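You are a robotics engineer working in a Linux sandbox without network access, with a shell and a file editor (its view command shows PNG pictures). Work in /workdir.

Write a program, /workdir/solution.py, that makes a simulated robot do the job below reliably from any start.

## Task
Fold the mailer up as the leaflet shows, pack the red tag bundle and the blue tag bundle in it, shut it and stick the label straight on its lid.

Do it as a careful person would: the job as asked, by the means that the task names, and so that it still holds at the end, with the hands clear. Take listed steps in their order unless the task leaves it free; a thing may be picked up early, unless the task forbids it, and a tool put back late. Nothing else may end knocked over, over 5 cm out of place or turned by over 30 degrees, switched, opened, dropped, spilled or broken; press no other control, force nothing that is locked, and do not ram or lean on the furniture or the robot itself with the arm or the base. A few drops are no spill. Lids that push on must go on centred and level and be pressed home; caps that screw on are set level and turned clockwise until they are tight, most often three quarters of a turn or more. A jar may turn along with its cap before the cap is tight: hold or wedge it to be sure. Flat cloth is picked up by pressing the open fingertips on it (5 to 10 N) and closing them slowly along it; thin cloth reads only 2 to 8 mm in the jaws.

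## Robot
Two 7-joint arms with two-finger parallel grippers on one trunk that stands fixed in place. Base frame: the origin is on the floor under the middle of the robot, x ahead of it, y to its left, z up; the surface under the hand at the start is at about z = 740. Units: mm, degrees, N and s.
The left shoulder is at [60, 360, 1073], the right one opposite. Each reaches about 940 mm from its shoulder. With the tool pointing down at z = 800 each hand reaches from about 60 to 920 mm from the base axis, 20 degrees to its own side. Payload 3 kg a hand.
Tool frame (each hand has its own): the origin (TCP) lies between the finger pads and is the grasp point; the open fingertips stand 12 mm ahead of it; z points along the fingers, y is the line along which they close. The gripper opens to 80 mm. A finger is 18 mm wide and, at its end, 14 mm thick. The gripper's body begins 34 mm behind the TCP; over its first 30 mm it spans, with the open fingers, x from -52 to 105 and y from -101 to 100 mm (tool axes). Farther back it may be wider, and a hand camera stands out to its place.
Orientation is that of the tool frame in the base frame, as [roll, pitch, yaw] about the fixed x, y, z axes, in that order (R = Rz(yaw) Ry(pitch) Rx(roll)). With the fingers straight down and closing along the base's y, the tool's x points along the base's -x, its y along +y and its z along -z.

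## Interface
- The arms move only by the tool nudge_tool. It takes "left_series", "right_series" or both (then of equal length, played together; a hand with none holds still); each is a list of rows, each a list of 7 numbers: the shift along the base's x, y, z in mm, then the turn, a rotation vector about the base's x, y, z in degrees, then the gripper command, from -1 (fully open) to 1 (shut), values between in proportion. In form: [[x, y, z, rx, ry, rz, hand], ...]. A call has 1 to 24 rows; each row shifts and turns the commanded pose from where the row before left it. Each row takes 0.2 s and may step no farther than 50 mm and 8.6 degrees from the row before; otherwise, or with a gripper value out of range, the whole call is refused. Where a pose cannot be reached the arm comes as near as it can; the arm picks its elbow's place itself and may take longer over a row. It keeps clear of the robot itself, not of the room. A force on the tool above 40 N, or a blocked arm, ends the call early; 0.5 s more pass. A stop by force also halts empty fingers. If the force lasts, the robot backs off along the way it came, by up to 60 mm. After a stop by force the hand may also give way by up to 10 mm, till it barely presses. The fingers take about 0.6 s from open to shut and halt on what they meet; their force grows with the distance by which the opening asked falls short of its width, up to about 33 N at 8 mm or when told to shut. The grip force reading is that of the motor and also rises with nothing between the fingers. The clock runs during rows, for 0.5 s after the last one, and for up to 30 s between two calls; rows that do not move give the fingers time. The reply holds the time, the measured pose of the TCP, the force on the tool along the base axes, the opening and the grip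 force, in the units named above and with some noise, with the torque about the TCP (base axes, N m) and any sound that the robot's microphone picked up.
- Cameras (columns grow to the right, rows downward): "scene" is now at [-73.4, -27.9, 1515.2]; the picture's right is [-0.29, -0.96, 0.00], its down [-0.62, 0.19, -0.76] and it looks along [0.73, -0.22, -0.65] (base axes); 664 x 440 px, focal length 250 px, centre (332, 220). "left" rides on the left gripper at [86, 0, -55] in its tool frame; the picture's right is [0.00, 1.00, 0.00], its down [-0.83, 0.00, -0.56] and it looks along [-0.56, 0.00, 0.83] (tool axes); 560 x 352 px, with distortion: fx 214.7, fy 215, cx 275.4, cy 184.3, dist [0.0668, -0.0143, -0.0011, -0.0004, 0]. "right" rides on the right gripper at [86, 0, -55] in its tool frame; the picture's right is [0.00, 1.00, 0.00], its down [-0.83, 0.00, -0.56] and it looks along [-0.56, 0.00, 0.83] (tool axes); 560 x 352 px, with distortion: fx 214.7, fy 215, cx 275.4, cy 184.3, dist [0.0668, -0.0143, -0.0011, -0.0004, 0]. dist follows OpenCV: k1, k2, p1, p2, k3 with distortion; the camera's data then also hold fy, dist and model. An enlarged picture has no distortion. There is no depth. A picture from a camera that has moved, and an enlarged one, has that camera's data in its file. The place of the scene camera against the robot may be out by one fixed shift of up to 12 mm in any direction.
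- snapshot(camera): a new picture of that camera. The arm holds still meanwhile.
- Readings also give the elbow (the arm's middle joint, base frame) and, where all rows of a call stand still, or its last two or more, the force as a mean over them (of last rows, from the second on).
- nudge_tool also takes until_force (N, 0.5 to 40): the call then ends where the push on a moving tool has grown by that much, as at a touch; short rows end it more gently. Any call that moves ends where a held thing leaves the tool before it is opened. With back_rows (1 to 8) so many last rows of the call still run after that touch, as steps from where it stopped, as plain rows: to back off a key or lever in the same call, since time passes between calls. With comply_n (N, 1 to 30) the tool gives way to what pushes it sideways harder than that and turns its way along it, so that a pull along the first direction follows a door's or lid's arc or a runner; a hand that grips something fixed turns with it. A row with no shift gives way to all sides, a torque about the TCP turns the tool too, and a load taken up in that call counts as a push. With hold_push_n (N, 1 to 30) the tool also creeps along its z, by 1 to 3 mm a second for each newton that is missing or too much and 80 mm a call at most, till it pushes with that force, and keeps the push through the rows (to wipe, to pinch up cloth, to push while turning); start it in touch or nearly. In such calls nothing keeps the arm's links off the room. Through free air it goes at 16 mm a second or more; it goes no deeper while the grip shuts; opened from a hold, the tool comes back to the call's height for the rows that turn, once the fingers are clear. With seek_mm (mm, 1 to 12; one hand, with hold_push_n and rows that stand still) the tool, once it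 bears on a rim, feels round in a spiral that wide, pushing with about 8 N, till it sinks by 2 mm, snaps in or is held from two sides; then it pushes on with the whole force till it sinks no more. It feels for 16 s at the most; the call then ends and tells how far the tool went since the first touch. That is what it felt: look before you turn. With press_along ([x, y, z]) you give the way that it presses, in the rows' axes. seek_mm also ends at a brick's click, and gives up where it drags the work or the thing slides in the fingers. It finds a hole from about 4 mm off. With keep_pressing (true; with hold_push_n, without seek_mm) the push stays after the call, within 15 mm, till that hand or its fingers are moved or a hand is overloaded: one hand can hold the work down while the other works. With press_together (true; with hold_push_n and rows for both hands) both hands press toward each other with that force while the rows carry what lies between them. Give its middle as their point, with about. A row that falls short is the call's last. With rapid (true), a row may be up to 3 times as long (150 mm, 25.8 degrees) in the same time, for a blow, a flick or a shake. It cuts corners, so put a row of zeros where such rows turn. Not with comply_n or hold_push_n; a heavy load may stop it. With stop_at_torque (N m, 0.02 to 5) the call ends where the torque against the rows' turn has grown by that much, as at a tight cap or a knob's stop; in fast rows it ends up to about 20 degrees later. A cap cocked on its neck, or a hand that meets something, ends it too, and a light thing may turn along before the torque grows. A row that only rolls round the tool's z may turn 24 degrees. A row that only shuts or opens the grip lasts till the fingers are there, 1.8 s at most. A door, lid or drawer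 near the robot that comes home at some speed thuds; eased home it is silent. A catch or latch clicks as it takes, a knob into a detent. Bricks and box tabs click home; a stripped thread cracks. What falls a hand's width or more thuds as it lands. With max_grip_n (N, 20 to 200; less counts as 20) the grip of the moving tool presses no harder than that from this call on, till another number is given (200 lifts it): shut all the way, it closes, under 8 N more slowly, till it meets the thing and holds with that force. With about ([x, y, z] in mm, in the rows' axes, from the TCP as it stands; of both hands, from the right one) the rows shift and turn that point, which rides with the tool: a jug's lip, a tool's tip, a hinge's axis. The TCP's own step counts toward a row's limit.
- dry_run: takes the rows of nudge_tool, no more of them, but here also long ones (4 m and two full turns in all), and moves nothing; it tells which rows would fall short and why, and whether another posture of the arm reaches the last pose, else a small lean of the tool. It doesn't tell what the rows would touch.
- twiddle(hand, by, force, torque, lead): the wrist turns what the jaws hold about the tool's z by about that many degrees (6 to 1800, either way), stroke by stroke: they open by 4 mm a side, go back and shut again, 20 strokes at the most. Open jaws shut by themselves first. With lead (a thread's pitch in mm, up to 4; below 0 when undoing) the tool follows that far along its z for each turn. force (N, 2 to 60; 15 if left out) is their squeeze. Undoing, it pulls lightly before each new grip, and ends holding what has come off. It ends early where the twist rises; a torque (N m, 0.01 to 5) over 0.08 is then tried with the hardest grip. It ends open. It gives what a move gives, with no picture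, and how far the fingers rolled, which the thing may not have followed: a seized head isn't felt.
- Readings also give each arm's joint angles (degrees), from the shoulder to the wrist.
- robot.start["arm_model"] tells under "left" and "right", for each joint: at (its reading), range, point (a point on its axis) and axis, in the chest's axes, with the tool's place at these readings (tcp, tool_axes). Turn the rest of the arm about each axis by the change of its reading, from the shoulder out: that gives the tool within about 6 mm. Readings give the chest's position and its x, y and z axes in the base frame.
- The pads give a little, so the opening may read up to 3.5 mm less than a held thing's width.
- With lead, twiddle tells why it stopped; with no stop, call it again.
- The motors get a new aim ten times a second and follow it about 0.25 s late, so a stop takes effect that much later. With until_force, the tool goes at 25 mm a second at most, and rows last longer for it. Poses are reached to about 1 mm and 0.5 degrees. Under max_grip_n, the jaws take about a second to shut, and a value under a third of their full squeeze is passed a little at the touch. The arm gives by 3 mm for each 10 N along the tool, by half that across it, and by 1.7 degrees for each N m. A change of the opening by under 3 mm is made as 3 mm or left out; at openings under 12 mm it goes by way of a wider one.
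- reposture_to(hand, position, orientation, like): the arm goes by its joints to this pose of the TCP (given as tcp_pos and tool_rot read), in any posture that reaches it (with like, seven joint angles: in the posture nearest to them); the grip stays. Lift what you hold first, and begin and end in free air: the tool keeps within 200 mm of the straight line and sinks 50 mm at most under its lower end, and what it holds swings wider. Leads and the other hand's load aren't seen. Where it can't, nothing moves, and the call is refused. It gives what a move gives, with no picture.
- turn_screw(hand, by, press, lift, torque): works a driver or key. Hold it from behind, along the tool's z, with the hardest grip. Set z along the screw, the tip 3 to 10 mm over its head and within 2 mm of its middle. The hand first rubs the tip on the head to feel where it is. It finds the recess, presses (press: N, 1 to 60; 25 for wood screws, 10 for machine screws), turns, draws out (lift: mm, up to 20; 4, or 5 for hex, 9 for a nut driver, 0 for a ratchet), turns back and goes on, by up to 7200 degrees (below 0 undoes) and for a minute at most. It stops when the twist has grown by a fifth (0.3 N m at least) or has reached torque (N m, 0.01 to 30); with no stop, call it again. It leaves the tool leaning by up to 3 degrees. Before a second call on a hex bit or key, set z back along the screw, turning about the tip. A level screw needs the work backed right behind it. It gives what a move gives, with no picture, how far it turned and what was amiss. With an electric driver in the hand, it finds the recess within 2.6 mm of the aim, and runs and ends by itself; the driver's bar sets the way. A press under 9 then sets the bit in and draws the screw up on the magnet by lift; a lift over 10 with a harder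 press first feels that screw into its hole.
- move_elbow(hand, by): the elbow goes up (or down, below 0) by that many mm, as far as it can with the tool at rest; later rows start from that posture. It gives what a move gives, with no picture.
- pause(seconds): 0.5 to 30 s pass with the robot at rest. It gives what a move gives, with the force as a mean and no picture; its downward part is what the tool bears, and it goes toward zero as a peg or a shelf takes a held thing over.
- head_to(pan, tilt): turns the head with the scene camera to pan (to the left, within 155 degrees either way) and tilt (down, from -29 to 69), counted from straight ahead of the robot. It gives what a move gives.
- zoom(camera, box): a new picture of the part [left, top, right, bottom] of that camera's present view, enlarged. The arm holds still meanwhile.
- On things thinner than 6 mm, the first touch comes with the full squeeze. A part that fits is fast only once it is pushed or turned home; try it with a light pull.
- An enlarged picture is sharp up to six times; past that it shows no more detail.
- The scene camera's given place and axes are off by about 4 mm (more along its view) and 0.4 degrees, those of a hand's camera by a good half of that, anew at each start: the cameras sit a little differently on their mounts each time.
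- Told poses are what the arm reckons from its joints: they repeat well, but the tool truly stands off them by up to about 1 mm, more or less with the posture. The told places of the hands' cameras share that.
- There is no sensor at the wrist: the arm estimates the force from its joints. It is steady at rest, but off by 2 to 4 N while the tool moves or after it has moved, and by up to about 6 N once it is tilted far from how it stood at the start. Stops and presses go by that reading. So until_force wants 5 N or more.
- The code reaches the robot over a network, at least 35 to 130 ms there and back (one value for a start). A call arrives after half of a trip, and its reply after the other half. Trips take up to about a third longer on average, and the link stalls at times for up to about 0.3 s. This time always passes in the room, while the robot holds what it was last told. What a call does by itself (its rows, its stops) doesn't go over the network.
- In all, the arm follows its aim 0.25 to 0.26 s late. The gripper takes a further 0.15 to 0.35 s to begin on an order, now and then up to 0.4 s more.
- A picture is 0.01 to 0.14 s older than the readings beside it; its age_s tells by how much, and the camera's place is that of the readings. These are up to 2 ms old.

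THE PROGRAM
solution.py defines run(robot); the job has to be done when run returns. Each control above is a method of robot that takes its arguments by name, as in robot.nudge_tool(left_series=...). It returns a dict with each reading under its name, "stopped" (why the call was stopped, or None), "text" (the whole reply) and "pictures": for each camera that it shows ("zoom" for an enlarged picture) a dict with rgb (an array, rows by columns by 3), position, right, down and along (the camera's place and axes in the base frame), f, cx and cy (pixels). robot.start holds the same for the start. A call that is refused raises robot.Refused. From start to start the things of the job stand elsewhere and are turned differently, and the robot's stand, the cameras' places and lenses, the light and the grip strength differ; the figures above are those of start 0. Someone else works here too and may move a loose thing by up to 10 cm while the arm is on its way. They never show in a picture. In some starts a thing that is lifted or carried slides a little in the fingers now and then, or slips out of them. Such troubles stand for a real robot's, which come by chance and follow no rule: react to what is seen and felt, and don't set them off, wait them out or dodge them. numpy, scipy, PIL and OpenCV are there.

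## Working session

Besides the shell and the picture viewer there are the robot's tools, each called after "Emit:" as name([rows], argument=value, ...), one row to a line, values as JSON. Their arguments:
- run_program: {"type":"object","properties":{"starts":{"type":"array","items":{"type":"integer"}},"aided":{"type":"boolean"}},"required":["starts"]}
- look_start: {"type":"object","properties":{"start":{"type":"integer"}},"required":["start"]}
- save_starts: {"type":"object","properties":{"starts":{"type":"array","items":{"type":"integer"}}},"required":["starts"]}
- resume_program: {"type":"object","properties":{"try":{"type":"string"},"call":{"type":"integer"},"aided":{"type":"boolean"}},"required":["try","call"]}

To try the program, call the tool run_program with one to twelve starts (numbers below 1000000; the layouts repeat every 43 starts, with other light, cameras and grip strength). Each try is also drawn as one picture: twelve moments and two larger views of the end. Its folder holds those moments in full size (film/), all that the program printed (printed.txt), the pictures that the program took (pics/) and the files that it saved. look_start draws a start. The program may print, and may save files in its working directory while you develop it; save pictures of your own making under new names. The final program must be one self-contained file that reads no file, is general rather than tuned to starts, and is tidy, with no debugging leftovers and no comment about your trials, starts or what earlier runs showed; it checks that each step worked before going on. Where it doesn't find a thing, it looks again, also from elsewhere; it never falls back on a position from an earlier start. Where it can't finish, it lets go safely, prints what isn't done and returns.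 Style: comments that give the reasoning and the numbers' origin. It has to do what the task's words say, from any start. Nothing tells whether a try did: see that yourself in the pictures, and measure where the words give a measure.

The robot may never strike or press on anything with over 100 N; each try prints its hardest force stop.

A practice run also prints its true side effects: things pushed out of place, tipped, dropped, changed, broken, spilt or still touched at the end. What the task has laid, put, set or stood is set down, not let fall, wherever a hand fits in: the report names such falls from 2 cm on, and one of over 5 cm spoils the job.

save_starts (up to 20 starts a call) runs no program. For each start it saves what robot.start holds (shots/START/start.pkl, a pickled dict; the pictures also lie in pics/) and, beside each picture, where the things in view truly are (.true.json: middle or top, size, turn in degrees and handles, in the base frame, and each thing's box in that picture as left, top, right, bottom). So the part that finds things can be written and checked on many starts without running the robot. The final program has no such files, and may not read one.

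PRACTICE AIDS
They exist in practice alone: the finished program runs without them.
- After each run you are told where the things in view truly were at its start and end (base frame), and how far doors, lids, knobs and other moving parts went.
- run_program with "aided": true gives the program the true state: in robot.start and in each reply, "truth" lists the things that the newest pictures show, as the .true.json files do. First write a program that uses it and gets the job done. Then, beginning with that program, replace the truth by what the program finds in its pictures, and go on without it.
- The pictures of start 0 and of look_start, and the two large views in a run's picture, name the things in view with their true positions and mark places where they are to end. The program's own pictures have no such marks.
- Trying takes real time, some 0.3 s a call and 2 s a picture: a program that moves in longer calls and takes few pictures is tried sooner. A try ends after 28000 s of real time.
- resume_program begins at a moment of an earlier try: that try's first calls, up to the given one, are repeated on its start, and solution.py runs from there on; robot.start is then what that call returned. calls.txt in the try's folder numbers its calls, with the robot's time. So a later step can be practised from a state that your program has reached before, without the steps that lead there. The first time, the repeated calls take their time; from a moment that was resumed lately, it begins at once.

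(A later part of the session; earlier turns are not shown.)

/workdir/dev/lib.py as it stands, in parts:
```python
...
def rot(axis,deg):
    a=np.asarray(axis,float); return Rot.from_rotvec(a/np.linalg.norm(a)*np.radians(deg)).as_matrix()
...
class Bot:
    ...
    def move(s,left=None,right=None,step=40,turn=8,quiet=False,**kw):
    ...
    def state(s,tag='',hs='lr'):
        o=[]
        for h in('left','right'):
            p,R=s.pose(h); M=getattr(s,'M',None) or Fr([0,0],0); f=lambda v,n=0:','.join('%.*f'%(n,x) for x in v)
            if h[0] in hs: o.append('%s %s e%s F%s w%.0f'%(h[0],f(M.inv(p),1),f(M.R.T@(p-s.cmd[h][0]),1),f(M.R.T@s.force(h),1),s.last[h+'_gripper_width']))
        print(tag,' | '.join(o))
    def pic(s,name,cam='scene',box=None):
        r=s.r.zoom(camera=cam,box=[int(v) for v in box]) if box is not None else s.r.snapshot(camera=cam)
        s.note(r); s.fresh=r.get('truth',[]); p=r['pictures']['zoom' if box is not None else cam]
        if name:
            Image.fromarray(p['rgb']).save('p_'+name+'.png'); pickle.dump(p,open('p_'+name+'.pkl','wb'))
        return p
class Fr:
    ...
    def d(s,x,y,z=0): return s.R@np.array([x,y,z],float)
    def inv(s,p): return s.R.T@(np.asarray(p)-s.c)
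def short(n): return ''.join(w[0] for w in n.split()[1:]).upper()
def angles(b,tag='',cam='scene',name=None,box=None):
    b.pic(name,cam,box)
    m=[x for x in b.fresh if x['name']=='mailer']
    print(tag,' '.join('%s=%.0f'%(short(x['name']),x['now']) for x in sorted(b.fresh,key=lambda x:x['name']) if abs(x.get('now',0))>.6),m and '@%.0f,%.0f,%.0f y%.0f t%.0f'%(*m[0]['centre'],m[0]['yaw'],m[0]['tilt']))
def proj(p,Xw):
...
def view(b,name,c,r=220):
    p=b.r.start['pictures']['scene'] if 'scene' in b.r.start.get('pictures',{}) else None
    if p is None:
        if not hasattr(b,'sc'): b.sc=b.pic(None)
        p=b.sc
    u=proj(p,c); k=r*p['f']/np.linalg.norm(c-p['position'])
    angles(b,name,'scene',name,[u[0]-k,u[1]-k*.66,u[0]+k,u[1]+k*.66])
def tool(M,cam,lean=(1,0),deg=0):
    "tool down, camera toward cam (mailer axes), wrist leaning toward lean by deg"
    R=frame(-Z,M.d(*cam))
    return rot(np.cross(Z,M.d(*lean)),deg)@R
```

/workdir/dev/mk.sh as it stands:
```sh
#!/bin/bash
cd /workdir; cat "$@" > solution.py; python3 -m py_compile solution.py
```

Emit:
run_program(starts=[9], aided=true)

```text
start 9: the program ran to its end; ended at 51 s after 35 calls; force stops 0; side effects: none; picture: runs/013_start9/film.png
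truly, at the start (base frame, mm): mailer middle [561.0, -145.0, 741.0], turned -88.0 degrees; red tag bundle middle [630.0, 182.0, 748.0], turned -117.0 degrees; mailer inside top [565.0, -145.0, 743.0], turned -88.0 degrees; blue tag bundle middle [755.0, 134.0, 748.0], turned -159.0 degrees; label middle [728.0, -439.0, 815.0], turned -119.0 degrees; mailer right back ear middle [646.0, -251.0, 741.0], turned to 0.0 degrees (shut 90.0, open 0.0); mailer right wall top middle [566.0, -294.0, 741.0], turned to 0.0 degrees (shut 90.0, open 0.0); mailer right inner wall middle [567.0, -326.0, 741.0], turned to 0.0 degrees (shut 90.0, open 0.0); mailer right outer wall middle [565.0, -262.0, 741.0], turned to -0.0 degrees (shut 90.0, open 0.0); mailer right lid wing middle [728.0, -238.0, 741.0], turned to 0.0 degrees (shut 90.0, open 0.0); mailer right front ear middle [483.0, -257.0, 741.0], turned to -0.0 degrees (shut 90.0, open 0.0); mailer back wall middle [644.0, -143.0, 741.0], turned to -0.0 degrees (shut 90.0, open 0.0); label feeder middle [764.0, -458.0, 777.0], turned -119.0 degrees; mailer lid middle [724.0, -140.0, 741.0], turned to -0.0 degrees (shut 90.0, open 0.0); mailer left inner wall middle [555.0, 35.0, 741.0], turned to 0.0 degrees (shut 90.0, open 0.0); mailer front wall middle [479.0, -148.0, 741.0], turned to 0.0 degrees (shut 90.0, open 0.0)
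truly, at the end (base frame, mm): mailer middle [510.0, -146.0, 741.0], turned -89.0 degrees; red tag bundle middle [630.0, 182.0, 748.0], turned -117.0 degrees; mailer inside top [514.0, -146.0, 743.0], turned -89.0 degrees; blue tag bundle middle [755.0, 134.0, 748.0], turned -159.0 degrees; label middle [728.0, -439.0, 815.0], turned -119.0 degrees; mailer front wall middle [428.0, -147.0, 742.0], turned to 0.0 degrees (shut 90.0, open 0.0); mailer right front ear middle [430.0, -255.0, 742.0], turned to 0.0 degrees (shut 90.0, open 0.0); mailer back wall middle [592.0, -145.0, 741.0], turned to -0.0 degrees (shut 90.0, open 0.0); mailer left back ear middle [590.0, -37.0, 742.0], turned to 0.0 degrees (shut 90.0, open 0.0); mailer left outer wall middle [509.0, -29.0, 742.0], turned to 0.0 degrees (shut 90.0, open 0.0); mailer lid middle [673.0, -144.0, 742.0], turned to 0.0 degrees (shut 90.0, open 0.0); mailer left wall top middle [508.0, 3.0, 742.0], turned to -0.0 degrees (shut 90.0, open 0.0); mailer left lid wing middle [673.0, -47.0, 742.0], turned to 0.0 degrees (shut 90.0, open 0.0); mailer right back ear middle [592.0, -254.0, 742.0], turned to 0.0 degrees (shut 90.0, open 0.0); mailer right outer wall middle [511.0, -263.0, 742.0], turned to 0.3 degrees (shut 90.0, open 0.0); mailer left front ear middle [428.0, -38.0, 742.0], turned to 0.0 degrees (shut 90.0, open 0.0)
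truly, parts that move: mailer right back ear turns from 90 (shut) to 0 (open) degrees: 0 at the start, 0 to 0 on the way, 0 at the end; mailer right wall top turns from 90 (shut) to 0 (open) degrees: 0 at the start, -0.4 to 8.4 on the way, -0.3 at the end; mailer right inner wall turns from 90 (shut) to 0 (open) degrees: 0 at the start, -0.4 to 7.8 on the way, -0.3 at the end; mailer right outer wall turns from 90 (shut) to 0 (open) degrees: -0 at the start, -0 to 8.2 on the way, 0.3 at the end; mailer right lid wing turns from 90 (shut) to 0 (open) degrees: 0 at the start, 0 to 0 on the way, 0 at the end; mailer right front ear turns from 90 (shut) to 0 (open) degrees: -0 at the start, -0 to -0 on the way, 0 at the end; mailer back wall turns from 90 (shut) to 0 (open) degrees: -0 at the start, -0 to -0 on the way, -0 at the end; mailer lid turns from 90 (shut) to 0 (open) degrees: -0 at the start, -0 to -0 on the way, 0 at the end
hold l -39.9,1.0,16.7 e0.1,1.0,6.7 F-1.3,-2.7,11.4 w60 | r 175.9,-0.6,15.4 e-0.8,-0.6,0.5 F0.0,-1.6,0.2 w80
in r 167.8,-0.7,15.9 e1.6,-0.7,1.0 F8.1,-0.2,1.1 w80
2 r 167.7,-0.3,20.1 e1.6,-0.3,1.1 F5.3,0.4,0.6 w80
   ROW=2 @562,-145,741 y-88 t0
4 r 167.4,-0.2,24.2 e1.5,-0.2,1.1 F6.6,-0.6,1.0 w80
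   RIW=2 ROW=2 RWT=2 @562,-145,741 y-88 t0
8 r 166.4,-0.1,32.2 e1.4,-0.1,1.0 F6.6,-1.5,0.0 w80
   RIW=4 ROW=4 RWT=5 @562,-145,741 y-88 t0
16 r 162.3,-0.1,48.4 e0.7,-0.1,1.1 F4.0,-0.1,0.7 w80
   RIW=8 ROW=8 RWT=8 @562,-145,741 y-88 t0
30 r 149.8,-0.2,73.7 e-0.7,-0.2,0.1 F0.7,-0.2,0.8 w80
    @562,-145,741 y-88 t0
    @562,-145,742 y-88 t0
press l -0.6,1.2,15.3 e-0.6,0.2,0.8 F-1.0,0.8,2.7 w80
slid l -2.9,-56.6,15.8 e-0.9,0.3,1.3 F-1.1,0.6,0.9 w80
    @559,-144,742 y-88 t0
press l -1.5,-1.9,15.0 e-0.4,0.0,3.5 F-2.9,-1.8,7.7 w80
slid l -2.9,-55.7,15.3 e-1.0,1.2,3.8 F-0.4,3.2,5.3 w80
    @526,-146,742 y-89 t0
press l 0.1,-34.4,15.1 e0.3,0.6,6.6 F-1.4,-4.2,13.3 w80
slid l -2.5,-53.8,15.1 e-0.5,3.1,6.6 F-0.6,2.5,10.0 w80
    @510,-146,741 y-89 t0
   ! ["right hand out of reach, approached as far as the arm can: row 12 (row 12: the arm would meet the robot's body"]
ABORT l -29.5,45.8,101.8 e0.0,0.0,0.0 F-1.3,-1.3,-0.4 w60 | r 42.8,-148.3,62.0 e0.0,0.0,0.0 F-0.8,2.8,-0.8 w0
```

```bash
cd /workdir; cat > dev/e2.py <<'E'
def run(robot):
    b=Bot(robot)
    m=b.T['mailer']; b.M=M=Fr(m['centre'],m['yaw'])
    RL=rot(M.d(-1,0),10)@tool(M,(-1,0),(-1,0),15); RR=rot(M.d(0,1),12)@tool(M,(1,0),(0,-1),2)
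    sg=np.sign(M.d(0,-1)@RR[:,1])
    def arc(a,pre=2.5): 
        c,s=np.cos(np.radians(a)),np.sin(np.radians(a))
        pre=np.interp(a,[0,30,50,90],[pre,pre,1.5,0]); dz=np.interp(a,[0,45,80],[0,0,10])
        r=57-pre
        if a<=90: y,z=-54-r*c-1.4*s,.6+r*s-dz
        else: y,z=-54-47*c-1.4*s,1.4+47*s-1.4*c
        return (M(60,y,z)-RR@np.array([-7,40*sg,12]),RR,80)
    b.move(left=(M(-55,45,200),RL,0),right=(M(60,-80,200),RR,80))
    b.move(left=(M(-55,45,30),RL,0),right=(M(60,-80,30),RR,80))
    b.move(left=[(M(-55,45,10),)]*3,right=arc(0,-6),step=4); b.state('hold')
    b.move(right=[arc(0)]*3); b.state('in','r')
    last=0
    def to(a):
        nonlocal last
        b.move(right=[arc(x) for x in np.linspace(last,a,int(abs(a-last)//6)+2)[1:]]+[(None,)]*2); last=a
        b.state(a,'r'); angles(b,'   ','right')
    for a in (10,30,60,90): to(a)
    b.pic('a0','right')
    def release(a):
        nonlocal last
        p=M.inv(b.cmd['right'][0]); b.move(right=(M(p[0],-80,p[2]),)); angles(b,'rel','right')
        b.r.pause(seconds=10); angles(b,'10s','right')
        b.move(right=(M(p[0],-80,30),)); b.move(right=arc(60)); last=60
    release(90); to(110); release(110); to(130); release(130)
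    view(b,'a1',M(0,0,30))
E
dev/mk.sh dev/lib.py dev/e2.py
```

```text
(no output)
```

Emit:
run_program(starts=[9], aided=true)

```text
start 9: the program ran to its end; ended at 67 s after 36 calls; force stops 0; side effects: order box is still touched; order box back is still touched; picture: runs/014_start9/film.png
truly, at the start (base frame, mm): mailer middle [561.0, -145.0, 741.0], turned -88.0 degrees; red tag bundle middle [630.0, 182.0, 748.0], turned -117.0 degrees; mailer inside top [565.0, -145.0, 743.0], turned -88.0 degrees; blue tag bundle middle [755.0, 134.0, 748.0], turned -159.0 degrees; label middle [728.0, -439.0, 815.0], turned -119.0 degrees; mailer right back ear middle [646.0, -251.0, 741.0], turned to 0.0 degrees (shut 90.0, open 0.0); mailer right wall top middle [566.0, -294.0, 741.0], turned to 0.0 degrees (shut 90.0, open 0.0); mailer right inner wall middle [567.0, -326.0, 741.0], turned to 0.0 degrees (shut 90.0, open 0.0); mailer right outer wall middle [565.0, -262.0, 741.0], turned to -0.0 degrees (shut 90.0, open 0.0); mailer right lid wing middle [728.0, -238.0, 741.0], turned to 0.0 degrees (shut 90.0, open 0.0); mailer right front ear middle [483.0, -257.0, 741.0], turned to -0.0 degrees (shut 90.0, open 0.0); mailer back wall middle [644.0, -143.0, 741.0], turned to -0.0 degrees (shut 90.0, open 0.0); label feeder middle [764.0, -458.0, 777.0], turned -119.0 degrees; mailer lid middle [724.0, -140.0, 741.0], turned to -0.0 degrees (shut 90.0, open 0.0); mailer left inner wall middle [555.0, 35.0, 741.0], turned to 0.0 degrees (shut 90.0, open 0.0); mailer front wall middle [479.0, -148.0, 741.0], turned to 0.0 degrees (shut 90.0, open 0.0)
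truly, at the end (base frame, mm): mailer middle [563.0, -147.0, 742.0], turned -88.0 degrees; red tag bundle middle [630.0, 182.0, 748.0], turned -117.0 degrees; mailer inside top [567.0, -146.0, 743.0], turned -88.0 degrees; blue tag bundle middle [755.0, 134.0, 748.0], turned -159.0 degrees; label middle [728.0, -439.0, 815.0], turned -119.0 degrees; mailer left back ear middle [640.0, -35.0, 742.0], turned to 0.0 degrees (shut 90.0, open 0.0); mailer back wall middle [645.0, -143.0, 741.0], turned to 0.0 degrees (shut 90.0, open 0.0); mailer right front ear middle [486.0, -258.0, 742.0], turned to 0.0 degrees (shut 90.0, open 0.0); mailer left outer wall middle [558.0, -30.0, 742.0], turned to 0.0 degrees (shut 90.0, open 0.0); mailer right outer wall middle [567.0, -263.0, 742.0], turned to -0.0 degrees (shut 90.0, open 0.0); mailer front wall middle [481.0, -150.0, 742.0], turned to 0.0 degrees (shut 90.0, open 0.0); mailer left wall top middle [557.0, 2.0, 742.0], turned to -0.0 degrees (shut 90.0, open 0.0); mailer right wall top middle [568.0, -295.0, 742.0], turned to -0.0 degrees (shut 90.0, open 0.0); mailer left lid wing middle [723.0, -43.0, 742.0], turned to 0.0 degrees (shut 90.0, open 0.0); mailer lid middle [726.0, -140.0, 741.0], turned to 0.0 degrees (shut 90.0, open 0.0); mailer right inner wall middle [569.0, -327.0, 742.0], turned to -0.0 degrees (shut 90.0, open 0.0)
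truly, parts that move: mailer right back ear turns from 90 (shut) to 0 (open) degrees: 0 at the start, 0 to 0 on the way, 0 at the end; mailer right wall top turns from 90 (shut) to 0 (open) degrees: 0 at the start, 0 to 0 on the way, -0 at the end; mailer right inner wall turns from 90 (shut) to 0 (open) degrees: 0 at the start, 0 to 0 on the way, -0 at the end; mailer right outer wall turns from 90 (shut) to 0 (open) degrees: -0 at the start, -0 to -0 on the way, -0 at the end; mailer right lid wing turns from 90 (shut) to 0 (open) degrees: 0 at the start, 0 to 0 on the way, 0 at the end; mailer right front ear turns from 90 (shut) to 0 (open) degrees: -0 at the start, -0 to -0 on the way, 0 at the end; mailer back wall turns from 90 (shut) to 0 (open) degrees: -0 at the start, -0 to -0 on the way, 0 at the end; mailer lid turns from 90 (shut) to 0 (open) degrees: -0 at the start, -0 to -0 on the way, 0 at the end
hold l -54.0,46.3,17.3 e1.0,1.3,7.3 F-5.0,-2.2,11.8 w0 | r 69.0,-78.0,15.5 e-0.6,-0.5,3.3 F-2.9,-2.1,7.9 w80
in r 70.4,-69.8,15.5 e0.8,-0.9,3.3 F-0.5,-3.5,10.4 w80
10 r 69.6,-68.9,21.9 e0.0,-0.5,0.2 F-0.3,0.9,-0.6 w80
     @562,-146,742 y-88 t0
30 r 69.6,-62.5,39.8 e-0.1,-0.1,0.3 F1.4,-0.2,-0.6 w80
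     @562,-146,742 y-88 t0
60 r 69.5,-44.4,56.5 e-0.1,-0.8,0.2 F0.2,0.7,-0.9 w80
     @562,-146,742 y-88 t0
90 r 70.1,-16.8,59.7 e0.4,-0.9,0.5 F0.9,0.8,0.0 w80
     @562,-146,742 y-88 t0
rel  @562,-146,742 y-88 t0
10s  @562,-146,742 y-88 t0
110 r 69.1,-0.3,57.8 e-0.5,-0.6,0.1 F1.2,1.7,1.0 w80
     @562,-146,742 y-88 t0
rel  @562,-146,742 y-88 t0
10s  @563,-146,742 y-88 t0
130 r 69.8,14.2,50.0 e0.2,-0.5,0.1 F-0.7,0.4,1.6 w80
     @563,-146,742 y-88 t0
rel  @563,-146,742 y-88 t0
10s  @563,-147,742 y-88 t0
a1  @563,-147,742 y-88 t0
```

```bash
cd /workdir; sed -i 's/(1,0),(0,-1),2)/(1,0),(0,-1),3.5)/; s/np.array(\[-7,40\*sg,12\])/np.array([7.5,40*sg,12.6])/; s/,.6+r\*s-dz/,.2+r*s-dz/' dev/e2.py; dev/mk.sh dev/lib.py dev/e2.py
```

```text
(no output)
```

Emit:
run_program(starts=[9], aided=true)

```text
start 9: the program ran to its end; ended at 66 s after 36 calls; force stops 0; side effects: order box is still touched; order box back is still touched; picture: runs/015_start9/film.png
truly, at the start (base frame, mm): mailer middle [561.0, -145.0, 741.0], turned -88.0 degrees; red tag bundle middle [630.0, 182.0, 748.0], turned -117.0 degrees; mailer inside top [565.0, -145.0, 743.0], turned -88.0 degrees; blue tag bundle middle [755.0, 134.0, 748.0], turned -159.0 degrees; label middle [728.0, -439.0, 815.0], turned -119.0 degrees; mailer right back ear middle [646.0, -251.0, 741.0], turned to 0.0 degrees (shut 90.0, open 0.0); mailer right wall top middle [566.0, -294.0, 741.0], turned to 0.0 degrees (shut 90.0, open 0.0); mailer right inner wall middle [567.0, -326.0, 741.0], turned to 0.0 degrees (shut 90.0, open 0.0); mailer right outer wall middle [565.0, -262.0, 741.0], turned to -0.0 degrees (shut 90.0, open 0.0); mailer right lid wing middle [728.0, -238.0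, 741.0], turned to 0.0 degrees (shut 90.0, open 0.0); mailer right front ear middle [483.0, -257.0, 741.0], turned to -0.0 degrees (shut 90.0, open 0.0); mailer back wall middle [644.0, -143.0, 741.0], turned to -0.0 degrees (shut 90.0, open 0.0); label feeder middle [764.0, -458.0, 777.0], turned -119.0 degrees; mailer lid middle [724.0, -140.0, 741.0], turned to -0.0 degrees (shut 90.0, open 0.0); mailer left inner wall middle [555.0, 35.0, 741.0], turned to 0.0 degrees (shut 90.0, open 0.0); mailer front wall middle [479.0, -148.0, 741.0], turned to 0.0 degrees (shut 90.0, open 0.0)
truly, at the end (base frame, mm): mailer middle [563.0, -146.0, 742.0], turned -88.0 degrees; red tag bundle middle [630.0, 182.0, 748.0], turned -117.0 degrees; mailer inside top [567.0, -146.0, 743.0], turned -88.0 degrees; blue tag bundle middle [755.0, 134.0, 748.0], turned -159.0 degrees; label middle [728.0, -439.0, 815.0], turned -119.0 degrees; mailer left back ear middle [640.0, -35.0, 742.0], turned to 0.0 degrees (shut 90.0, open 0.0); mailer back wall middle [645.0, -143.0, 741.0], turned to 0.0 degrees (shut 90.0, open 0.0); mailer left outer wall middle [559.0, -29.0, 742.0], turned to 0.3 degrees (shut 90.0, open 0.0); mailer front wall middle [481.0, -149.0, 742.0], turned to 1.0 degrees (shut 90.0, open 0.0); mailer right front ear middle [486.0, -258.0, 742.0], turned to 0.0 degrees (shut 90.0, open 0.0); mailer right outer wall middle [567.0, -263.0, 742.0], turned to 0.1 degrees (shut 90.0, open 0.0); mailer left wall top middle [558.0, 3.0, 742.0], turned to -0.0 degrees (shut 90.0, open 0.0); mailer right wall top middle [568.0, -295.0, 742.0], turned to -0.0 degrees (shut 90.0, open 0.0); mailer left lid wing middle [723.0, -43.0, 742.0], turned to 0.0 degrees (shut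 90.0, open 0.0); mailer lid middle [726.0, -140.0, 742.0], turned to 0.0 degrees (shut 90.0, open 0.0); mailer left inner wall middle [557.0, 34.0, 742.0], turned to -0.0 degrees (shut 90.0, open 0.0)
truly, parts that move: mailer right back ear turns from 90 (shut) to 0 (open) degrees: 0 at the start, 0 to 0 on the way, 0 at the end; mailer right wall top turns from 90 (shut) to 0 (open) degrees: 0 at the start, 0 to 0 on the way, -0 at the end; mailer right inner wall turns from 90 (shut) to 0 (open) degrees: 0 at the start, 0 to 0 on the way, 0 at the end; mailer right outer wall turns from 90 (shut) to 0 (open) degrees: -0 at the start, -0 to 0.1 on the way, 0.1 at the end; mailer right lid wing turns from 90 (shut) to 0 (open) degrees: 0 at the start, 0 to 0 on the way, 0 at the end; mailer right front ear turns from 90 (shut) to 0 (open) degrees: -0 at the start, -0 to -0 on the way, 0 at the end; mailer back wall turns from 90 (shut) to 0 (open) degrees: -0 at the start, -0 to -0 on the way, 0 at the end; mailer lid turns from 90 (shut) to 0 (open) degrees: -0 at the start, -0 to -0 on the way, 0 at the end
hold l -53.8,46.2,17.2 e1.2,1.2,7.2 F-1.5,-3.5,11.7 w0 | r 55.7,-79.0,17.2 e-0.1,-1.1,0.8 F0.4,-1.1,0.2 w80
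in r 55.8,-70.7,17.2 e-0.0,-1.3,0.8 F1.6,-1.2,-0.4 w80
10 r 56.3,-69.1,26.5 e0.5,-0.3,0.6 F-0.3,1.6,-0.3 w80
    FW=1 @562,-146,742 y-88 t0
30 r 55.6,-63.5,44.3 e-0.2,-0.7,0.6 F-0.8,1.3,0.2 w80
    FW=1 @562,-146,742 y-88 t0
60 r 56.0,-44.3,61.2 e0.2,-0.3,0.6 F-0.2,0.5,0.0 w80
    FW=1 @562,-146,742 y-88 t0
90 r 55.8,-16.7,63.8 e-0.0,-0.4,0.4 F0.1,1.1,1.0 w80
    FW=1 @562,-146,742 y-88 t0
rel FW=1 @562,-146,742 y-88 t0
10s FW=1 @563,-146,742 y-88 t0
110 r 56.2,-0.5,63.0 e0.4,-0.4,0.7 F0.6,0.9,1.1 w80
    FW=1 @563,-146,742 y-88 t0
rel FW=1 @563,-146,742 y-88 t0
10s FW=1 @563,-146,742 y-88 t0
130 r 55.2,14.5,55.1 e-0.5,0.2,0.5 F2.0,-0.6,1.3 w80
    FW=1 @563,-146,742 y-88 t0
rel FW=1 @563,-146,742 y-88 t0
10s FW=1 @563,-146,742 y-88 t0
a1 FW=1 @563,-146,742 y-88 t0
```

```bash
cd /workdir; python3 - <<'E'
s=open('dev/e2.py').read()
s=s.replace("RL=rot(M.d(-1,0),10)@tool(M,(-1,0),(-1,0),15); RR=rot(M.d(0,1),12)@tool(M,(1,0),(0,-1),3.5)","RL=rot(M.d(-1,0),10)@tool(M,(-1,0),(-1,0),20); RR=tool(M,(1,0),(0,-1),3.5)")
s=s.replace("pre=2.5","pre=4.5").replace("[pre,pre,1.5,0]","[pre,pre,3,0]").replace(",.2+r*s-dz",",-1.2+r*s-dz").replace("[7.5,40*sg","[0,40*sg").replace("M(-55,45,10)","M(-55,45,8)").replace("M(60,y,z)","M(50,y,z)")
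open('dev/e2.py','w').write(s)
E
dev/mk.sh dev/lib.py dev/e2.py
```

```text
(no output)
```

Emit:
run_program(starts=[9], aided=true)

```text
start 9: the program ran to its end; ended at 67 s after 36 calls; force stops 0; side effects: order box is still touched; order box back is still touched; picture: runs/016_start9/film.png
truly, at the start (base frame, mm): mailer middle [561.0, -145.0, 741.0], turned -88.0 degrees; red tag bundle middle [630.0, 182.0, 748.0], turned -117.0 degrees; mailer inside top [565.0, -145.0, 743.0], turned -88.0 degrees; blue tag bundle middle [755.0, 134.0, 748.0], turned -159.0 degrees; label middle [728.0, -439.0, 815.0], turned -119.0 degrees; mailer right back ear middle [646.0, -251.0, 741.0], turned to 0.0 degrees (shut 90.0, open 0.0); mailer right wall top middle [566.0, -294.0, 741.0], turned to 0.0 degrees (shut 90.0, open 0.0); mailer right inner wall middle [567.0, -326.0, 741.0], turned to 0.0 degrees (shut 90.0, open 0.0); mailer right outer wall middle [565.0, -262.0, 741.0], turned to -0.0 degrees (shut 90.0, open 0.0); mailer right lid wing middle [728.0, -238.0, 741.0], turned to 0.0 degrees (shut 90.0, open 0.0); mailer right front ear middle [483.0, -257.0, 741.0], turned to -0.0 degrees (shut 90.0, open 0.0); mailer back wall middle [644.0, -143.0, 741.0], turned to -0.0 degrees (shut 90.0, open 0.0); label feeder middle [764.0, -458.0, 777.0], turned -119.0 degrees; mailer lid middle [724.0, -140.0, 741.0], turned to -0.0 degrees (shut 90.0, open 0.0); mailer left inner wall middle [555.0, 35.0, 741.0], turned to 0.0 degrees (shut 90.0, open 0.0); mailer front wall middle [479.0, -148.0, 741.0], turned to 0.0 degrees (shut 90.0, open 0.0)
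truly, at the end (base frame, mm): mailer middle [564.0, -147.0, 742.0], turned -88.0 degrees; red tag bundle middle [630.0, 182.0, 748.0], turned -117.0 degrees; mailer inside top [568.0, -146.0, 743.0], turned -88.0 degrees; blue tag bundle middle [755.0, 134.0, 748.0], turned -159.0 degrees; mailer left back ear middle [640.0, -35.0, 742.0], turned to 0.0 degrees (shut 90.0, open 0.0); mailer back wall middle [646.0, -143.0, 741.0], turned to 0.0 degrees (shut 90.0, open 0.0); mailer left outer wall middle [559.0, -30.0, 742.0], turned to 0.2 degrees (shut 90.0, open 0.0); mailer front wall middle [482.0, -150.0, 742.0], turned to 0.8 degrees (shut 90.0, open 0.0); mailer right front ear middle [487.0, -258.0, 742.0], turned to 0.0 degrees (shut 90.0, open 0.0); mailer right outer wall middle [569.0, -263.0, 742.0], turned to 0.2 degrees (shut 90.0, open 0.0); mailer left wall top middle [558.0, 2.0, 742.0], turned to -0.0 degrees (shut 90.0, open 0.0); mailer right wall top middle [570.0, -295.0, 742.0], turned to -0.0 degrees (shut 90.0, open 0.0); mailer left lid wing middle [724.0, -42.0, 742.0], turned to 0.0 degrees (shut 90.0, open 0.0); mailer lid middle [727.0, -140.0, 741.0], turned to -0.0 degrees (shut 90.0, open 0.0); mailer left inner wall middle [556.0, 33.0, 742.0], turned to -0.0 degrees (shut 90.0, open 0.0); mailer left front ear middle [478.0, -41.0, 742.0], turned to 0.0 degrees (shut 90.0, open 0.0)
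truly, parts that move: mailer right back ear turns from 90 (shut) to 0 (open) degrees: 0 at the start, 0 to 0 on the way, 0 at the end; mailer right wall top turns from 90 (shut) to 0 (open) degrees: 0 at the start, 0 to 0 on the way, -0 at the end; mailer right inner wall turns from 90 (shut) to 0 (open) degrees: 0 at the start, 0 to 0 on the way, 0 at the end; mailer right outer wall turns from 90 (shut) to 0 (open) degrees: -0 at the start, -0 to 0.2 on the way, 0.2 at the end; mailer right lid wing turns from 90 (shut) to 0 (open) degrees: 0 at the start, 0 to 0 on the way, 0 at the end; mailer right front ear turns from 90 (shut) to 0 (open) degrees: -0 at the start, -0 to -0 on the way, 0 at the end; mailer back wall turns from 90 (shut) to 0 (open) degrees: -0 at the start, -0 to -0 on the way, 0 at the end; mailer lid turns from 90 (shut) to 0 (open) degrees: -0 at the start, -0 to -0 on the way, -0 at the end
hold l -53.9,46.2,17.5 e1.1,1.2,9.5 F-4.5,-5.6,18.3 w0 | r 50.2,-78.4,15.2 e0.2,-0.6,1.4 F2.2,-1.0,2.9 w80
in r 49.9,-69.7,15.1 e-0.1,-2.3,1.3 F-0.5,-5.1,4.8 w80
10 r 50.1,-67.5,23.3 e0.1,-0.7,0.4 F-0.8,-1.1,-0.8 w80
    FW=1 @563,-147,742 y-88 t0
30 r 50.7,-61.7,41.0 e0.7,-0.7,0.9 F1.4,0.4,0.2 w80
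    FW=1 @563,-147,742 y-88 t0
60 r 50.2,-44.6,57.3 e0.2,-1.1,0.4 F0.8,-0.5,0.2 w80
    FW=1 @563,-147,742 y-88 t0
90 r 50.3,-16.9,61.4 e0.3,-0.6,0.6 F1.5,0.2,0.4 w80
    FW=1 @563,-147,742 y-88 t0
rel FW=1 @563,-147,742 y-88 t0
10s FW=1 @564,-147,742 y-88 t0
110 r 50.4,-0.8,62.2 e0.4,-0.7,1.1 F2.5,1.7,0.5 w80
    FW=1 @564,-147,742 y-88 t0
rel FW=1 @564,-147,742 y-88 t0
10s FW=1 @564,-147,742 y-88 t0
130 r 50.0,13.8,54.3 e0.0,-0.5,1.0 F-0.2,-0.2,2.1 w80
    FW=1 @564,-147,742 y-88 t0
rel FW=1 @564,-147,742 y-88 t0
10s FW=1 @564,-147,742 y-88 t0
a1 FW=1 @564,-147,742 y-88 t0
```

```bash
cd /workdir; python3 - <<'E'
s=open('dev/e2.py').read()
s=s.replace("pre=4.5","pre=7").replace("[pre,pre,3,0]","[pre,pre-1,3,0]").replace("M(-55,45,8)","M(-55,45,6)")
s=s.replace("for a in (10,30,60,90): to(a)","for a in (2,4,6,9,13,20,30,45,60,90): to(a)")
s=s.replace("b.state(a,'r'); angles(b,'   ','right')","b.state(a,'r'); angles(b,'   ','right')\n        if b.T['mailer front wall']['now']<a-20: raise SystemExit")
open('dev/e2.py','w').write(s)
s=open('dev/lib.py').read()
s=s.replace("'%s=%.0f'%(short(x['name']),x['now'])","'%s=%.*f'%(short(x['name']),abs(x['now'])<10,x['now'])")
open('dev/lib.py','w').write(s)
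E
dev/mk.sh dev/lib.py dev/e2.py
```

```text
(no output)
```

Emit:
run_program(starts=[9], aided=true)

```text
start 9: the program ran to its end; ended at 18 s after 18 calls; force stops 0; side effects: order box is still touched; order box back is still touched; picture: runs/017_start9/film.png
truly, at the start (base frame, mm): mailer middle [561.0, -145.0, 741.0], turned -88.0 degrees; red tag bundle middle [630.0, 182.0, 748.0], turned -117.0 degrees; mailer inside top [565.0, -145.0, 743.0], turned -88.0 degrees; blue tag bundle middle [755.0, 134.0, 748.0], turned -159.0 degrees; label middle [728.0, -439.0, 815.0], turned -119.0 degrees; mailer right back ear middle [646.0, -251.0, 741.0], turned to 0.0 degrees (shut 90.0, open 0.0); mailer right wall top middle [566.0, -294.0, 741.0], turned to 0.0 degrees (shut 90.0, open 0.0); mailer right inner wall middle [567.0, -326.0, 741.0], turned to 0.0 degrees (shut 90.0, open 0.0); mailer right outer wall middle [565.0, -262.0, 741.0], turned to -0.0 degrees (shut 90.0, open 0.0); mailer right lid wing middle [728.0, -238.0, 741.0], turned to 0.0 degrees (shut 90.0, open 0.0); mailer right front ear middle [483.0, -257.0, 741.0], turned to -0.0 degrees (shut 90.0, open 0.0); mailer back wall middle [644.0, -143.0, 741.0], turned to -0.0 degrees (shut 90.0, open 0.0); label feeder middle [764.0, -458.0, 777.0], turned -119.0 degrees; mailer lid middle [724.0, -140.0, 741.0], turned to -0.0 degrees (shut 90.0, open 0.0); mailer left inner wall middle [555.0, 35.0, 741.0], turned to 0.0 degrees (shut 90.0, open 0.0); mailer front wall middle [479.0, -148.0, 741.0], turned to 0.0 degrees (shut 90.0, open 0.0)
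truly, at the end (base frame, mm): mailer middle [566.0, -148.0, 742.0], turned -87.0 degrees; red tag bundle middle [630.0, 182.0, 748.0], turned -117.0 degrees; mailer inside top [570.0, -147.0, 743.0], turned -87.0 degrees; blue tag bundle middle [755.0, 134.0, 748.0], turned -159.0 degrees; mailer front wall middle [484.0, -152.0, 742.0], turned to 1.2 degrees (shut 90.0, open 0.0); mailer left back ear middle [640.0, -35.0, 742.0], turned to 0.0 degrees (shut 90.0, open 0.0); mailer back wall middle [648.0, -143.0, 742.0], turned to 0.0 degrees (shut 90.0, open 0.0); mailer right front ear middle [491.0, -261.0, 742.0], turned to 0.0 degrees (shut 90.0, open 0.0); mailer left outer wall middle [559.0, -31.0, 742.0], turned to 0.0 degrees (shut 90.0, open 0.0); mailer right outer wall middle [572.0, -264.0, 742.0], turned to 0.1 degrees (shut 90.0, open 0.0); mailer left wall top middle [557.0, 1.0, 742.0], turned to -0.0 degrees (shut 90.0, open 0.0); mailer left lid wing middle [724.0, -41.0, 742.0], turned to 0.0 degrees (shut 90.0, open 0.0); mailer right wall top middle [574.0, -296.0, 742.0], turned to -0.0 degrees (shut 90.0, open 0.0); mailer lid middle [729.0, -138.0, 742.0], turned to 0.0 degrees (shut 90.0, open 0.0); mailer left inner wall middle [555.0, 32.0, 742.0], turned to -0.0 degrees (shut 90.0, open 0.0); mailer left front ear middle [478.0, -44.0, 742.0], turned to 0.0 degrees (shut 90.0, open 0.0)
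truly, parts that move: mailer right back ear turns from 90 (shut) to 0 (open) degrees: 0 at the start, 0 to 0 on the way, 0 at the end; mailer right wall top turns from 90 (shut) to 0 (open) degrees: 0 at the start, 0 to 0 on the way, -0 at the end; mailer right inner wall turns from 90 (shut) to 0 (open) degrees: 0 at the start, 0 to 0 on the way, 0 at the end; mailer right outer wall turns from 90 (shut) to 0 (open) degrees: -0 at the start, -0 to 0.1 on the way, 0.1 at the end; mailer right lid wing turns from 90 (shut) to 0 (open) degrees: 0 at the start, 0 to 0 on the way, 0 at the end; mailer right front ear turns from 90 (shut) to 0 (open) degrees: -0 at the start, -0 to -0 on the way, 0 at the end; mailer back wall turns from 90 (shut) to 0 (open) degrees: -0 at the start, -0 to 0.4 on the way, 0 at the end; mailer lid turns from 90 (shut) to 0 (open) degrees: -0 at the start, -0 to -0 on the way, 0 at the end
hold l -54.1,46.7,17.4 e0.9,1.7,11.4 F-4.4,-6.9,21.7 w0 | r 50.3,-78.7,15.2 e0.3,-0.9,1.4 F1.9,-0.4,2.9 w80
in r 50.7,-66.7,15.3 e0.7,-1.9,1.5 F1.4,-4.9,5.2 w80
2 r 49.9,-66.7,15.8 e-0.1,-1.8,0.2 F0.9,-1.6,-0.1 w80
     @565,-147,742 y-87 t0
4 r 50.4,-66.4,18.1 e0.4,-1.4,0.8 F0.2,-0.9,0.5 w80
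    FW=1.7 @565,-147,742 y-87 t0
6 r 50.7,-65.9,19.4 e0.7,-1.0,0.3 F1.3,-2.2,-0.3 w80
    FW=2.3 @565,-147,742 y-87 t0
9 r 50.5,-65.2,22.3 e0.5,-0.5,0.6 F1.7,1.1,-0.2 w80
    FW=1.2 @566,-148,742 y-87 t0
13 r 50.3,-65.1,26.2 e0.3,-0.8,1.0 F0.9,0.7,0.1 w80
    FW=1.2 @566,-148,742 y-87 t0
20 r 50.2,-63.4,31.6 e0.2,-0.5,0.5 F0.5,-0.4,0.5 w80
    FW=1.2 @566,-148,742 y-87 t0
30 r 49.9,-60.7,40.5 e-0.1,-1.0,1.2 F0.5,0.3,1.4 w80
    FW=1.2 @566,-148,742 y-87 t0
```

```bash
cd /workdir; cat > dev/e2.py <<'E'
def run(robot):
    b=Bot(robot)
    m=b.T['mailer']; b.M=M=Fr(m['centre'],m['yaw'])
    RL=rot(M.d(-1,0),16)@tool(M,(-1,0),(-1,0),15)
    def arc(a,pre=None):
        c,s=np.cos(np.radians(a)),np.sin(np.radians(a))
        roll=np.interp(a,[0,8,50,90],[3.5,30,30,5])
        RR=tool(M,(1,0),(0,-1),roll); sg=np.sign(M.d(0,-1)@RR[:,1])
        if pre is None: pre=np.interp(a,[0,8,20,50,80],[3,6,7,7,12])
        r=57-pre
        y,z=-54-r*c-1.4*s,max(r*s-1.4*c+1,14*np.sin(np.radians(roll))-1)
        return (M(50,y,z)-RR@np.array([0,40*sg,12.6]),RR,80)
    RR=arc(0)[1]
    b.move(left=(M(-50,5,200),RL,0),right=(M(50,-80,200),RR,80))
    b.move(left=(M(-50,5,30),RL,0),right=(M(50,-80,30),RR,80))
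    b.move(left=[(M(-50,5,10),)]*3,right=arc(0,-6),step=4); b.state('hold')
    b.move(right=[arc(0)]*2); b.state('in','r')
    last=0
    def to(a):
        nonlocal last
        b.move(right=[arc(x) for x in np.linspace(last,a,int(abs(a-last)//(1 if a<10 else 6))+2)[1:]]+[(None,)]*2); last=a
        b.state(a,'r'); angles(b,'   ','right')
        if b.T['mailer front wall']['now']<a-20: raise SystemExit
    for a in (8,14,20,30,45,60,90): to(a)
    b.pic('a0','right')
    def release(a):
        nonlocal last
        p=M.inv(b.cmd['right'][0]); b.move(right=(M(p[0],-80,p[2]),)); angles(b,'rel','right')
        b.r.pause(seconds=10); angles(b,'10s','right')
        b.move(right=(M(p[0],-80,30),)); b.move(right=arc(70)); last=70
    release(90); to(110); release(110); to(130); release(130)
    view(b,'a1',M(0,0,30))
E
dev/mk.sh dev/lib.py dev/e2.py
```

```text
(no output)
```

Emit:
run_program(starts=[9], aided=true)

```text
start 9: the program ran to its end; ended at 16 s after 12 calls; force stops 0; side effects: order box is still touched; picture: runs/018_start9/film.png
truly, at the start (base frame, mm): mailer middle [561.0, -145.0, 741.0], turned -88.0 degrees; red tag bundle middle [630.0, 182.0, 748.0], turned -117.0 degrees; mailer inside top [565.0, -145.0, 743.0], turned -88.0 degrees; blue tag bundle middle [755.0, 134.0, 748.0], turned -159.0 degrees; label middle [728.0, -439.0, 815.0], turned -119.0 degrees; mailer right back ear middle [646.0, -251.0, 741.0], turned to 0.0 degrees (shut 90.0, open 0.0); mailer right wall top middle [566.0, -294.0, 741.0], turned to 0.0 degrees (shut 90.0, open 0.0); mailer right inner wall middle [567.0, -326.0, 741.0], turned to 0.0 degrees (shut 90.0, open 0.0); mailer right outer wall middle [565.0, -262.0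, 741.0], turned to -0.0 degrees (shut 90.0, open 0.0); mailer right lid wing middle [728.0, -238.0, 741.0], turned to 0.0 degrees (shut 90.0, open 0.0); mailer right front ear middle [483.0, -257.0, 741.0], turned to -0.0 degrees (shut 90.0, open 0.0); mailer back wall middle [644.0, -143.0, 741.0], turned to -0.0 degrees (shut 90.0, open 0.0); label feeder middle [764.0, -458.0, 777.0], turned -119.0 degrees; mailer lid middle [724.0, -140.0, 741.0], turned to -0.0 degrees (shut 90.0, open 0.0); mailer left inner wall middle [555.0, 35.0, 741.0], turned to 0.0 degrees (shut 90.0, open 0.0); mailer front wall middle [479.0, -148.0, 741.0], turned to 0.0 degrees (shut 90.0, open 0.0)
truly, at the end (base frame, mm): mailer middle [564.0, -147.0, 741.0], turned -87.0 degrees; red tag bundle middle [630.0, 182.0, 748.0], turned -117.0 degrees; mailer inside top [568.0, -146.0, 743.0], turned -87.0 degrees; blue tag bundle middle [755.0, 134.0, 748.0], turned -159.0 degrees; mailer left outer wall middle [558.0, -30.0, 742.0], turned to 0.0 degrees (shut 90.0, open 0.0); mailer front wall middle [482.0, -150.0, 742.0], turned to 0.6 degrees (shut 90.0, open 0.0); mailer right front ear middle [488.0, -259.0, 742.0], turned to 0.0 degrees (shut 90.0, open 0.0); mailer back wall middle [646.0, -143.0, 742.0], turned to 0.0 degrees (shut 90.0, open 0.0); mailer left back ear middle [640.0, -34.0, 742.0], turned to 0.0 degrees (shut 90.0, open 0.0); mailer left wall top middle [557.0, 2.0, 742.0], turned to -0.0 degrees (shut 90.0, open 0.0); mailer left front ear middle [478.0, -42.0, 742.0], turned to 0.0 degrees (shut 90.0, open 0.0); mailer right outer wall middle [569.0, -263.0, 742.0], turned to 0.0 degrees (shut 90.0, open 0.0); mailer left inner wall middle [555.0, 33.0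, 742.0], turned to -0.0 degrees (shut 90.0, open 0.0); mailer right wall top middle [571.0, -295.0, 742.0], turned to 0.0 degrees (shut 90.0, open 0.0); mailer right inner wall middle [572.0, -327.0, 742.0], turned to 0.0 degrees (shut 90.0, open 0.0); mailer lid middle [727.0, -139.0, 742.0], turned to -0.0 degrees (shut 90.0, open 0.0)
truly, parts that move: mailer right back ear turns from 90 (shut) to 0 (open) degrees: 0 at the start, 0 to 0 on the way, 0 at the end; mailer right wall top turns from 90 (shut) to 0 (open) degrees: 0 at the start, 0 to 0 on the way, 0 at the end; mailer right inner wall turns from 90 (shut) to 0 (open) degrees: 0 at the start, 0 to 0 on the way, 0 at the end; mailer right outer wall turns from 90 (shut) to 0 (open) degrees: -0 at the start, -0 to -0 on the way, 0 at the end; mailer right lid wing turns from 90 (shut) to 0 (open) degrees: 0 at the start, 0 to 0 on the way, 0 at the end; mailer right front ear turns from 90 (shut) to 0 (open) degrees: -0 at the start, -0 to -0 on the way, 0 at the end; mailer back wall turns from 90 (shut) to 0 (open) degrees: -0 at the start, -0 to -0 on the way, 0 at the end; mailer lid turns from 90 (shut) to 0 (open) degrees: -0 at the start, -0 to -0 on the way, -0 at the end
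hold l -49.2,6.5,17.1 e0.8,1.5,7.1 F-2.4,-3.3,12.3 w0 | r 49.4,-78.5,16.1 e-0.6,-0.6,1.2 F0.3,-0.7,-0.2 w80
in r 50.0,-70.1,15.7 e-0.0,-1.2,0.8 F1.4,-1.4,0.6 w80
8 r 49.2,-76.3,38.3 e-0.8,0.1,0.7 F-0.5,0.1,0.3 w80
     @564,-147,741 y-87 t0
14 r 49.8,-75.2,43.4 e-0.2,-0.2,0.6 F1.7,0.0,-0.6 w80
     @564,-147,741 y-87 t0
20 r 49.7,-73.5,48.2 e-0.3,-0.4,0.5 F1.2,0.4,-1.0 w80
     @564,-147,741 y-87 t0
30 r 49.7,-70.0,56.0 e-0.3,-0.3,0.3 F-0.4,1.2,0.8 w80
     @564,-147,741 y-87 t0
```

```bash
cd /workdir; cat > dev/e2.py <<'E'
def run(robot):
    b=Bot(robot)
    m=b.T['mailer']; b.M=M=Fr(m['centre'],m['yaw'])
    def pose(un,w,roll,press=7):
        # un: outer corner of the near finger, outward from the crease
        RR=tool(M,(1,0),(0,1),roll); sg=np.sign(M.d(0,-1)@RR[:,1])
        return (M(25,-54-un,2.5-press)-RR@np.array([0,-(w/2+14)*sg,12.6]),RR,w)
    def at(a,un,pre=0,press=7):
        c,s=np.cos(np.radians(a)),np.sin(np.radians(a))
        P=np.array([(57-pre)*c+1.3*s,(57-pre)*s-1.3*c-1.3]); d=P-[un,0]
        return pose(un,min(80,np.hypot(*d)-14),np.degrees(np.arctan2(d[1],d[0]))+1.0,press)
    b.move(right=pose(-33,80,-1.6,-150))
    b.move(right=pose(-33,80,-1.6,-15))
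    b.move(right=[pose(-33,80,-1.6,3)]*2,step=5); b.state('down','r')
    b.move(right=[pose(-30,73,-1.2,5)]*3); b.state('pre','r'); angles(b,'   ','right')
    for a,un in((5,-28),(10,-26),(20,-25),(30,-25)):
        b.move(right=[at(a,un,1)]*3,turn=3); b.state(a,'r'); angles(b,'   ','right')
    b.pic('a0','right')
    if b.T['mailer front wall']['now']<15: return
    for un,w,r in((-25,52,22),(-25,44,22),(-25,36,22),(-25,28,22),(-25,20,22)):
        b.move(right=[pose(un,w,r,9)]*3,turn=3); b.state(w,'r'); angles(b,'   ','right')
    b.pic('a1','right')
    b.move(right=[pose(-25,70,22,5)]*4); angles(b,'rel','right')
    b.r.pause(seconds=10); angles(b,'10s','right')
E
dev/mk.sh dev/lib.py dev/e2.py
```

```text
(no output)
```

Emit:
run_program(starts=[9], aided=true)

```text
start 9: the program ran to its end; ended at 12 s after 10 calls; force stops 1, the hardest at 40 N; side effects: order box is still touched; picture: runs/019_start9/film.png
truly, at the start (base frame, mm): mailer middle [561.0, -145.0, 741.0], turned -88.0 degrees; red tag bundle middle [630.0, 182.0, 748.0], turned -117.0 degrees; mailer inside top [565.0, -145.0, 743.0], turned -88.0 degrees; blue tag bundle middle [755.0, 134.0, 748.0], turned -159.0 degrees; label middle [728.0, -439.0, 815.0], turned -119.0 degrees; mailer right back ear middle [646.0, -251.0, 741.0], turned to 0.0 degrees (shut 90.0, open 0.0); mailer right wall top middle [566.0, -294.0, 741.0], turned to 0.0 degrees (shut 90.0, open 0.0); mailer right inner wall middle [567.0, -326.0, 741.0], turned to 0.0 degrees (shut 90.0, open 0.0); mailer right outer wall middle [565.0, -262.0, 741.0], turned to -0.0 degrees (shut 90.0, open 0.0); mailer right lid wing middle [728.0, -238.0, 741.0], turned to 0.0 degrees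 (shut 90.0, open 0.0); mailer right front ear middle [483.0, -257.0, 741.0], turned to -0.0 degrees (shut 90.0, open 0.0); mailer back wall middle [644.0, -143.0, 741.0], turned to -0.0 degrees (shut 90.0, open 0.0); label feeder middle [764.0, -458.0, 777.0], turned -119.0 degrees; mailer lid middle [724.0, -140.0, 741.0], turned to -0.0 degrees (shut 90.0, open 0.0); mailer left inner wall middle [555.0, 35.0, 741.0], turned to 0.0 degrees (shut 90.0, open 0.0); mailer front wall middle [479.0, -148.0, 741.0], turned to 0.0 degrees (shut 90.0, open 0.0)
truly, at the end (base frame, mm): mailer middle [568.0, -145.0, 741.0], turned -88.0 degrees; red tag bundle middle [630.0, 182.0, 748.0], turned -117.0 degrees; mailer inside top [572.0, -144.0, 743.0], turned -88.0 degrees; blue tag bundle middle [755.0, 134.0, 748.0], turned -159.0 degrees; label middle [728.0, -439.0, 815.0], turned -119.0 degrees; mailer front wall middle [486.0, -148.0, 742.0], turned to 0.1 degrees (shut 90.0, open 0.0); mailer right front ear middle [491.0, -256.0, 742.0], turned to 0.0 degrees (shut 90.0, open 0.0); mailer right outer wall middle [572.0, -262.0, 742.0], turned to 0.0 degrees (shut 90.0, open 0.0); mailer left front ear middle [483.0, -39.0, 742.0], turned to 0.0 degrees (shut 90.0, open 0.0); mailer right wall top middle [573.0, -293.0, 742.0], turned to -0.0 degrees (shut 90.0, open 0.0); mailer left outer wall middle [564.0, -28.0, 742.0], turned to 0.0 degrees (shut 90.0, open 0.0); mailer back wall middle [651.0, -142.0, 742.0], turned to 0.0 degrees (shut 90.0, open 0.0); mailer right inner wall middle [575.0, -325.0, 742.0], turned to 0.0 degrees (shut 90.0, open 0.0); mailer right back ear middle [653.0, -250.0, 742.0], turned to 0.0 degrees (shut 90.0, open 0.0); mailer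 left wall top middle [563.0, 4.0, 742.0], turned to 0.0 degrees (shut 90.0, open 0.0); mailer left back ear middle [646.0, -33.0, 742.0], turned to 0.0 degrees (shut 90.0, open 0.0)
truly, parts that move: mailer right back ear turns from 90 (shut) to 0 (open) degrees: 0 at the start, 0 to 0 on the way, 0 at the end; mailer right wall top turns from 90 (shut) to 0 (open) degrees: 0 at the start, 0 to 0 on the way, -0 at the end; mailer right inner wall turns from 90 (shut) to 0 (open) degrees: 0 at the start, 0 to 0 on the way, 0 at the end; mailer right outer wall turns from 90 (shut) to 0 (open) degrees: -0 at the start, -0 to -0 on the way, 0 at the end; mailer right lid wing turns from 90 (shut) to 0 (open) degrees: 0 at the start, 0 to 0 on the way, 0 at the end; mailer right front ear turns from 90 (shut) to 0 (open) degrees: -0 at the start, -0 to -0 on the way, 0 at the end; mailer back wall turns from 90 (shut) to 0 (open) degrees: -0 at the start, -0 to -0 on the way, 0 at the end; mailer lid turns from 90 (shut) to 0 (open) degrees: -0 at the start, -0 to -0 on the way, -0 at the end
down r 24.3,-75.2,14.1 e-0.7,0.1,3.5 F1.7,-1.1,9.7 w80
pre r 24.0,-74.6,14.1 e-1.0,0.2,5.1 F0.5,-3.2,14.0 w73
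     @561,-145,741 y-88 t0
5 r 24.0,-73.7,16.2 e-1.0,0.7,5.9 F1.3,-4.7,14.7 w73
    FW=4.0 @561,-145,741 y-88 t0
10 r 23.9,-73.7,18.7 e-1.1,0.6,5.7 F0.8,-3.5,15.7 w71
    FW=8.2 @561,-145,741 y-88 t0
   ! ['stopped in row 3 (right hand): the force on the tool passed its limit at 40 N (the readings are from after the']
ABORT l -246.4,49.2,324.1 e-0.0,-0.3,0.1 F0.1,-0.5,-1.2 w80 | r 23.8,-71.8,21.5 e0.0,0.0,0.0 F1.7,2.5,-0.1 w79
```

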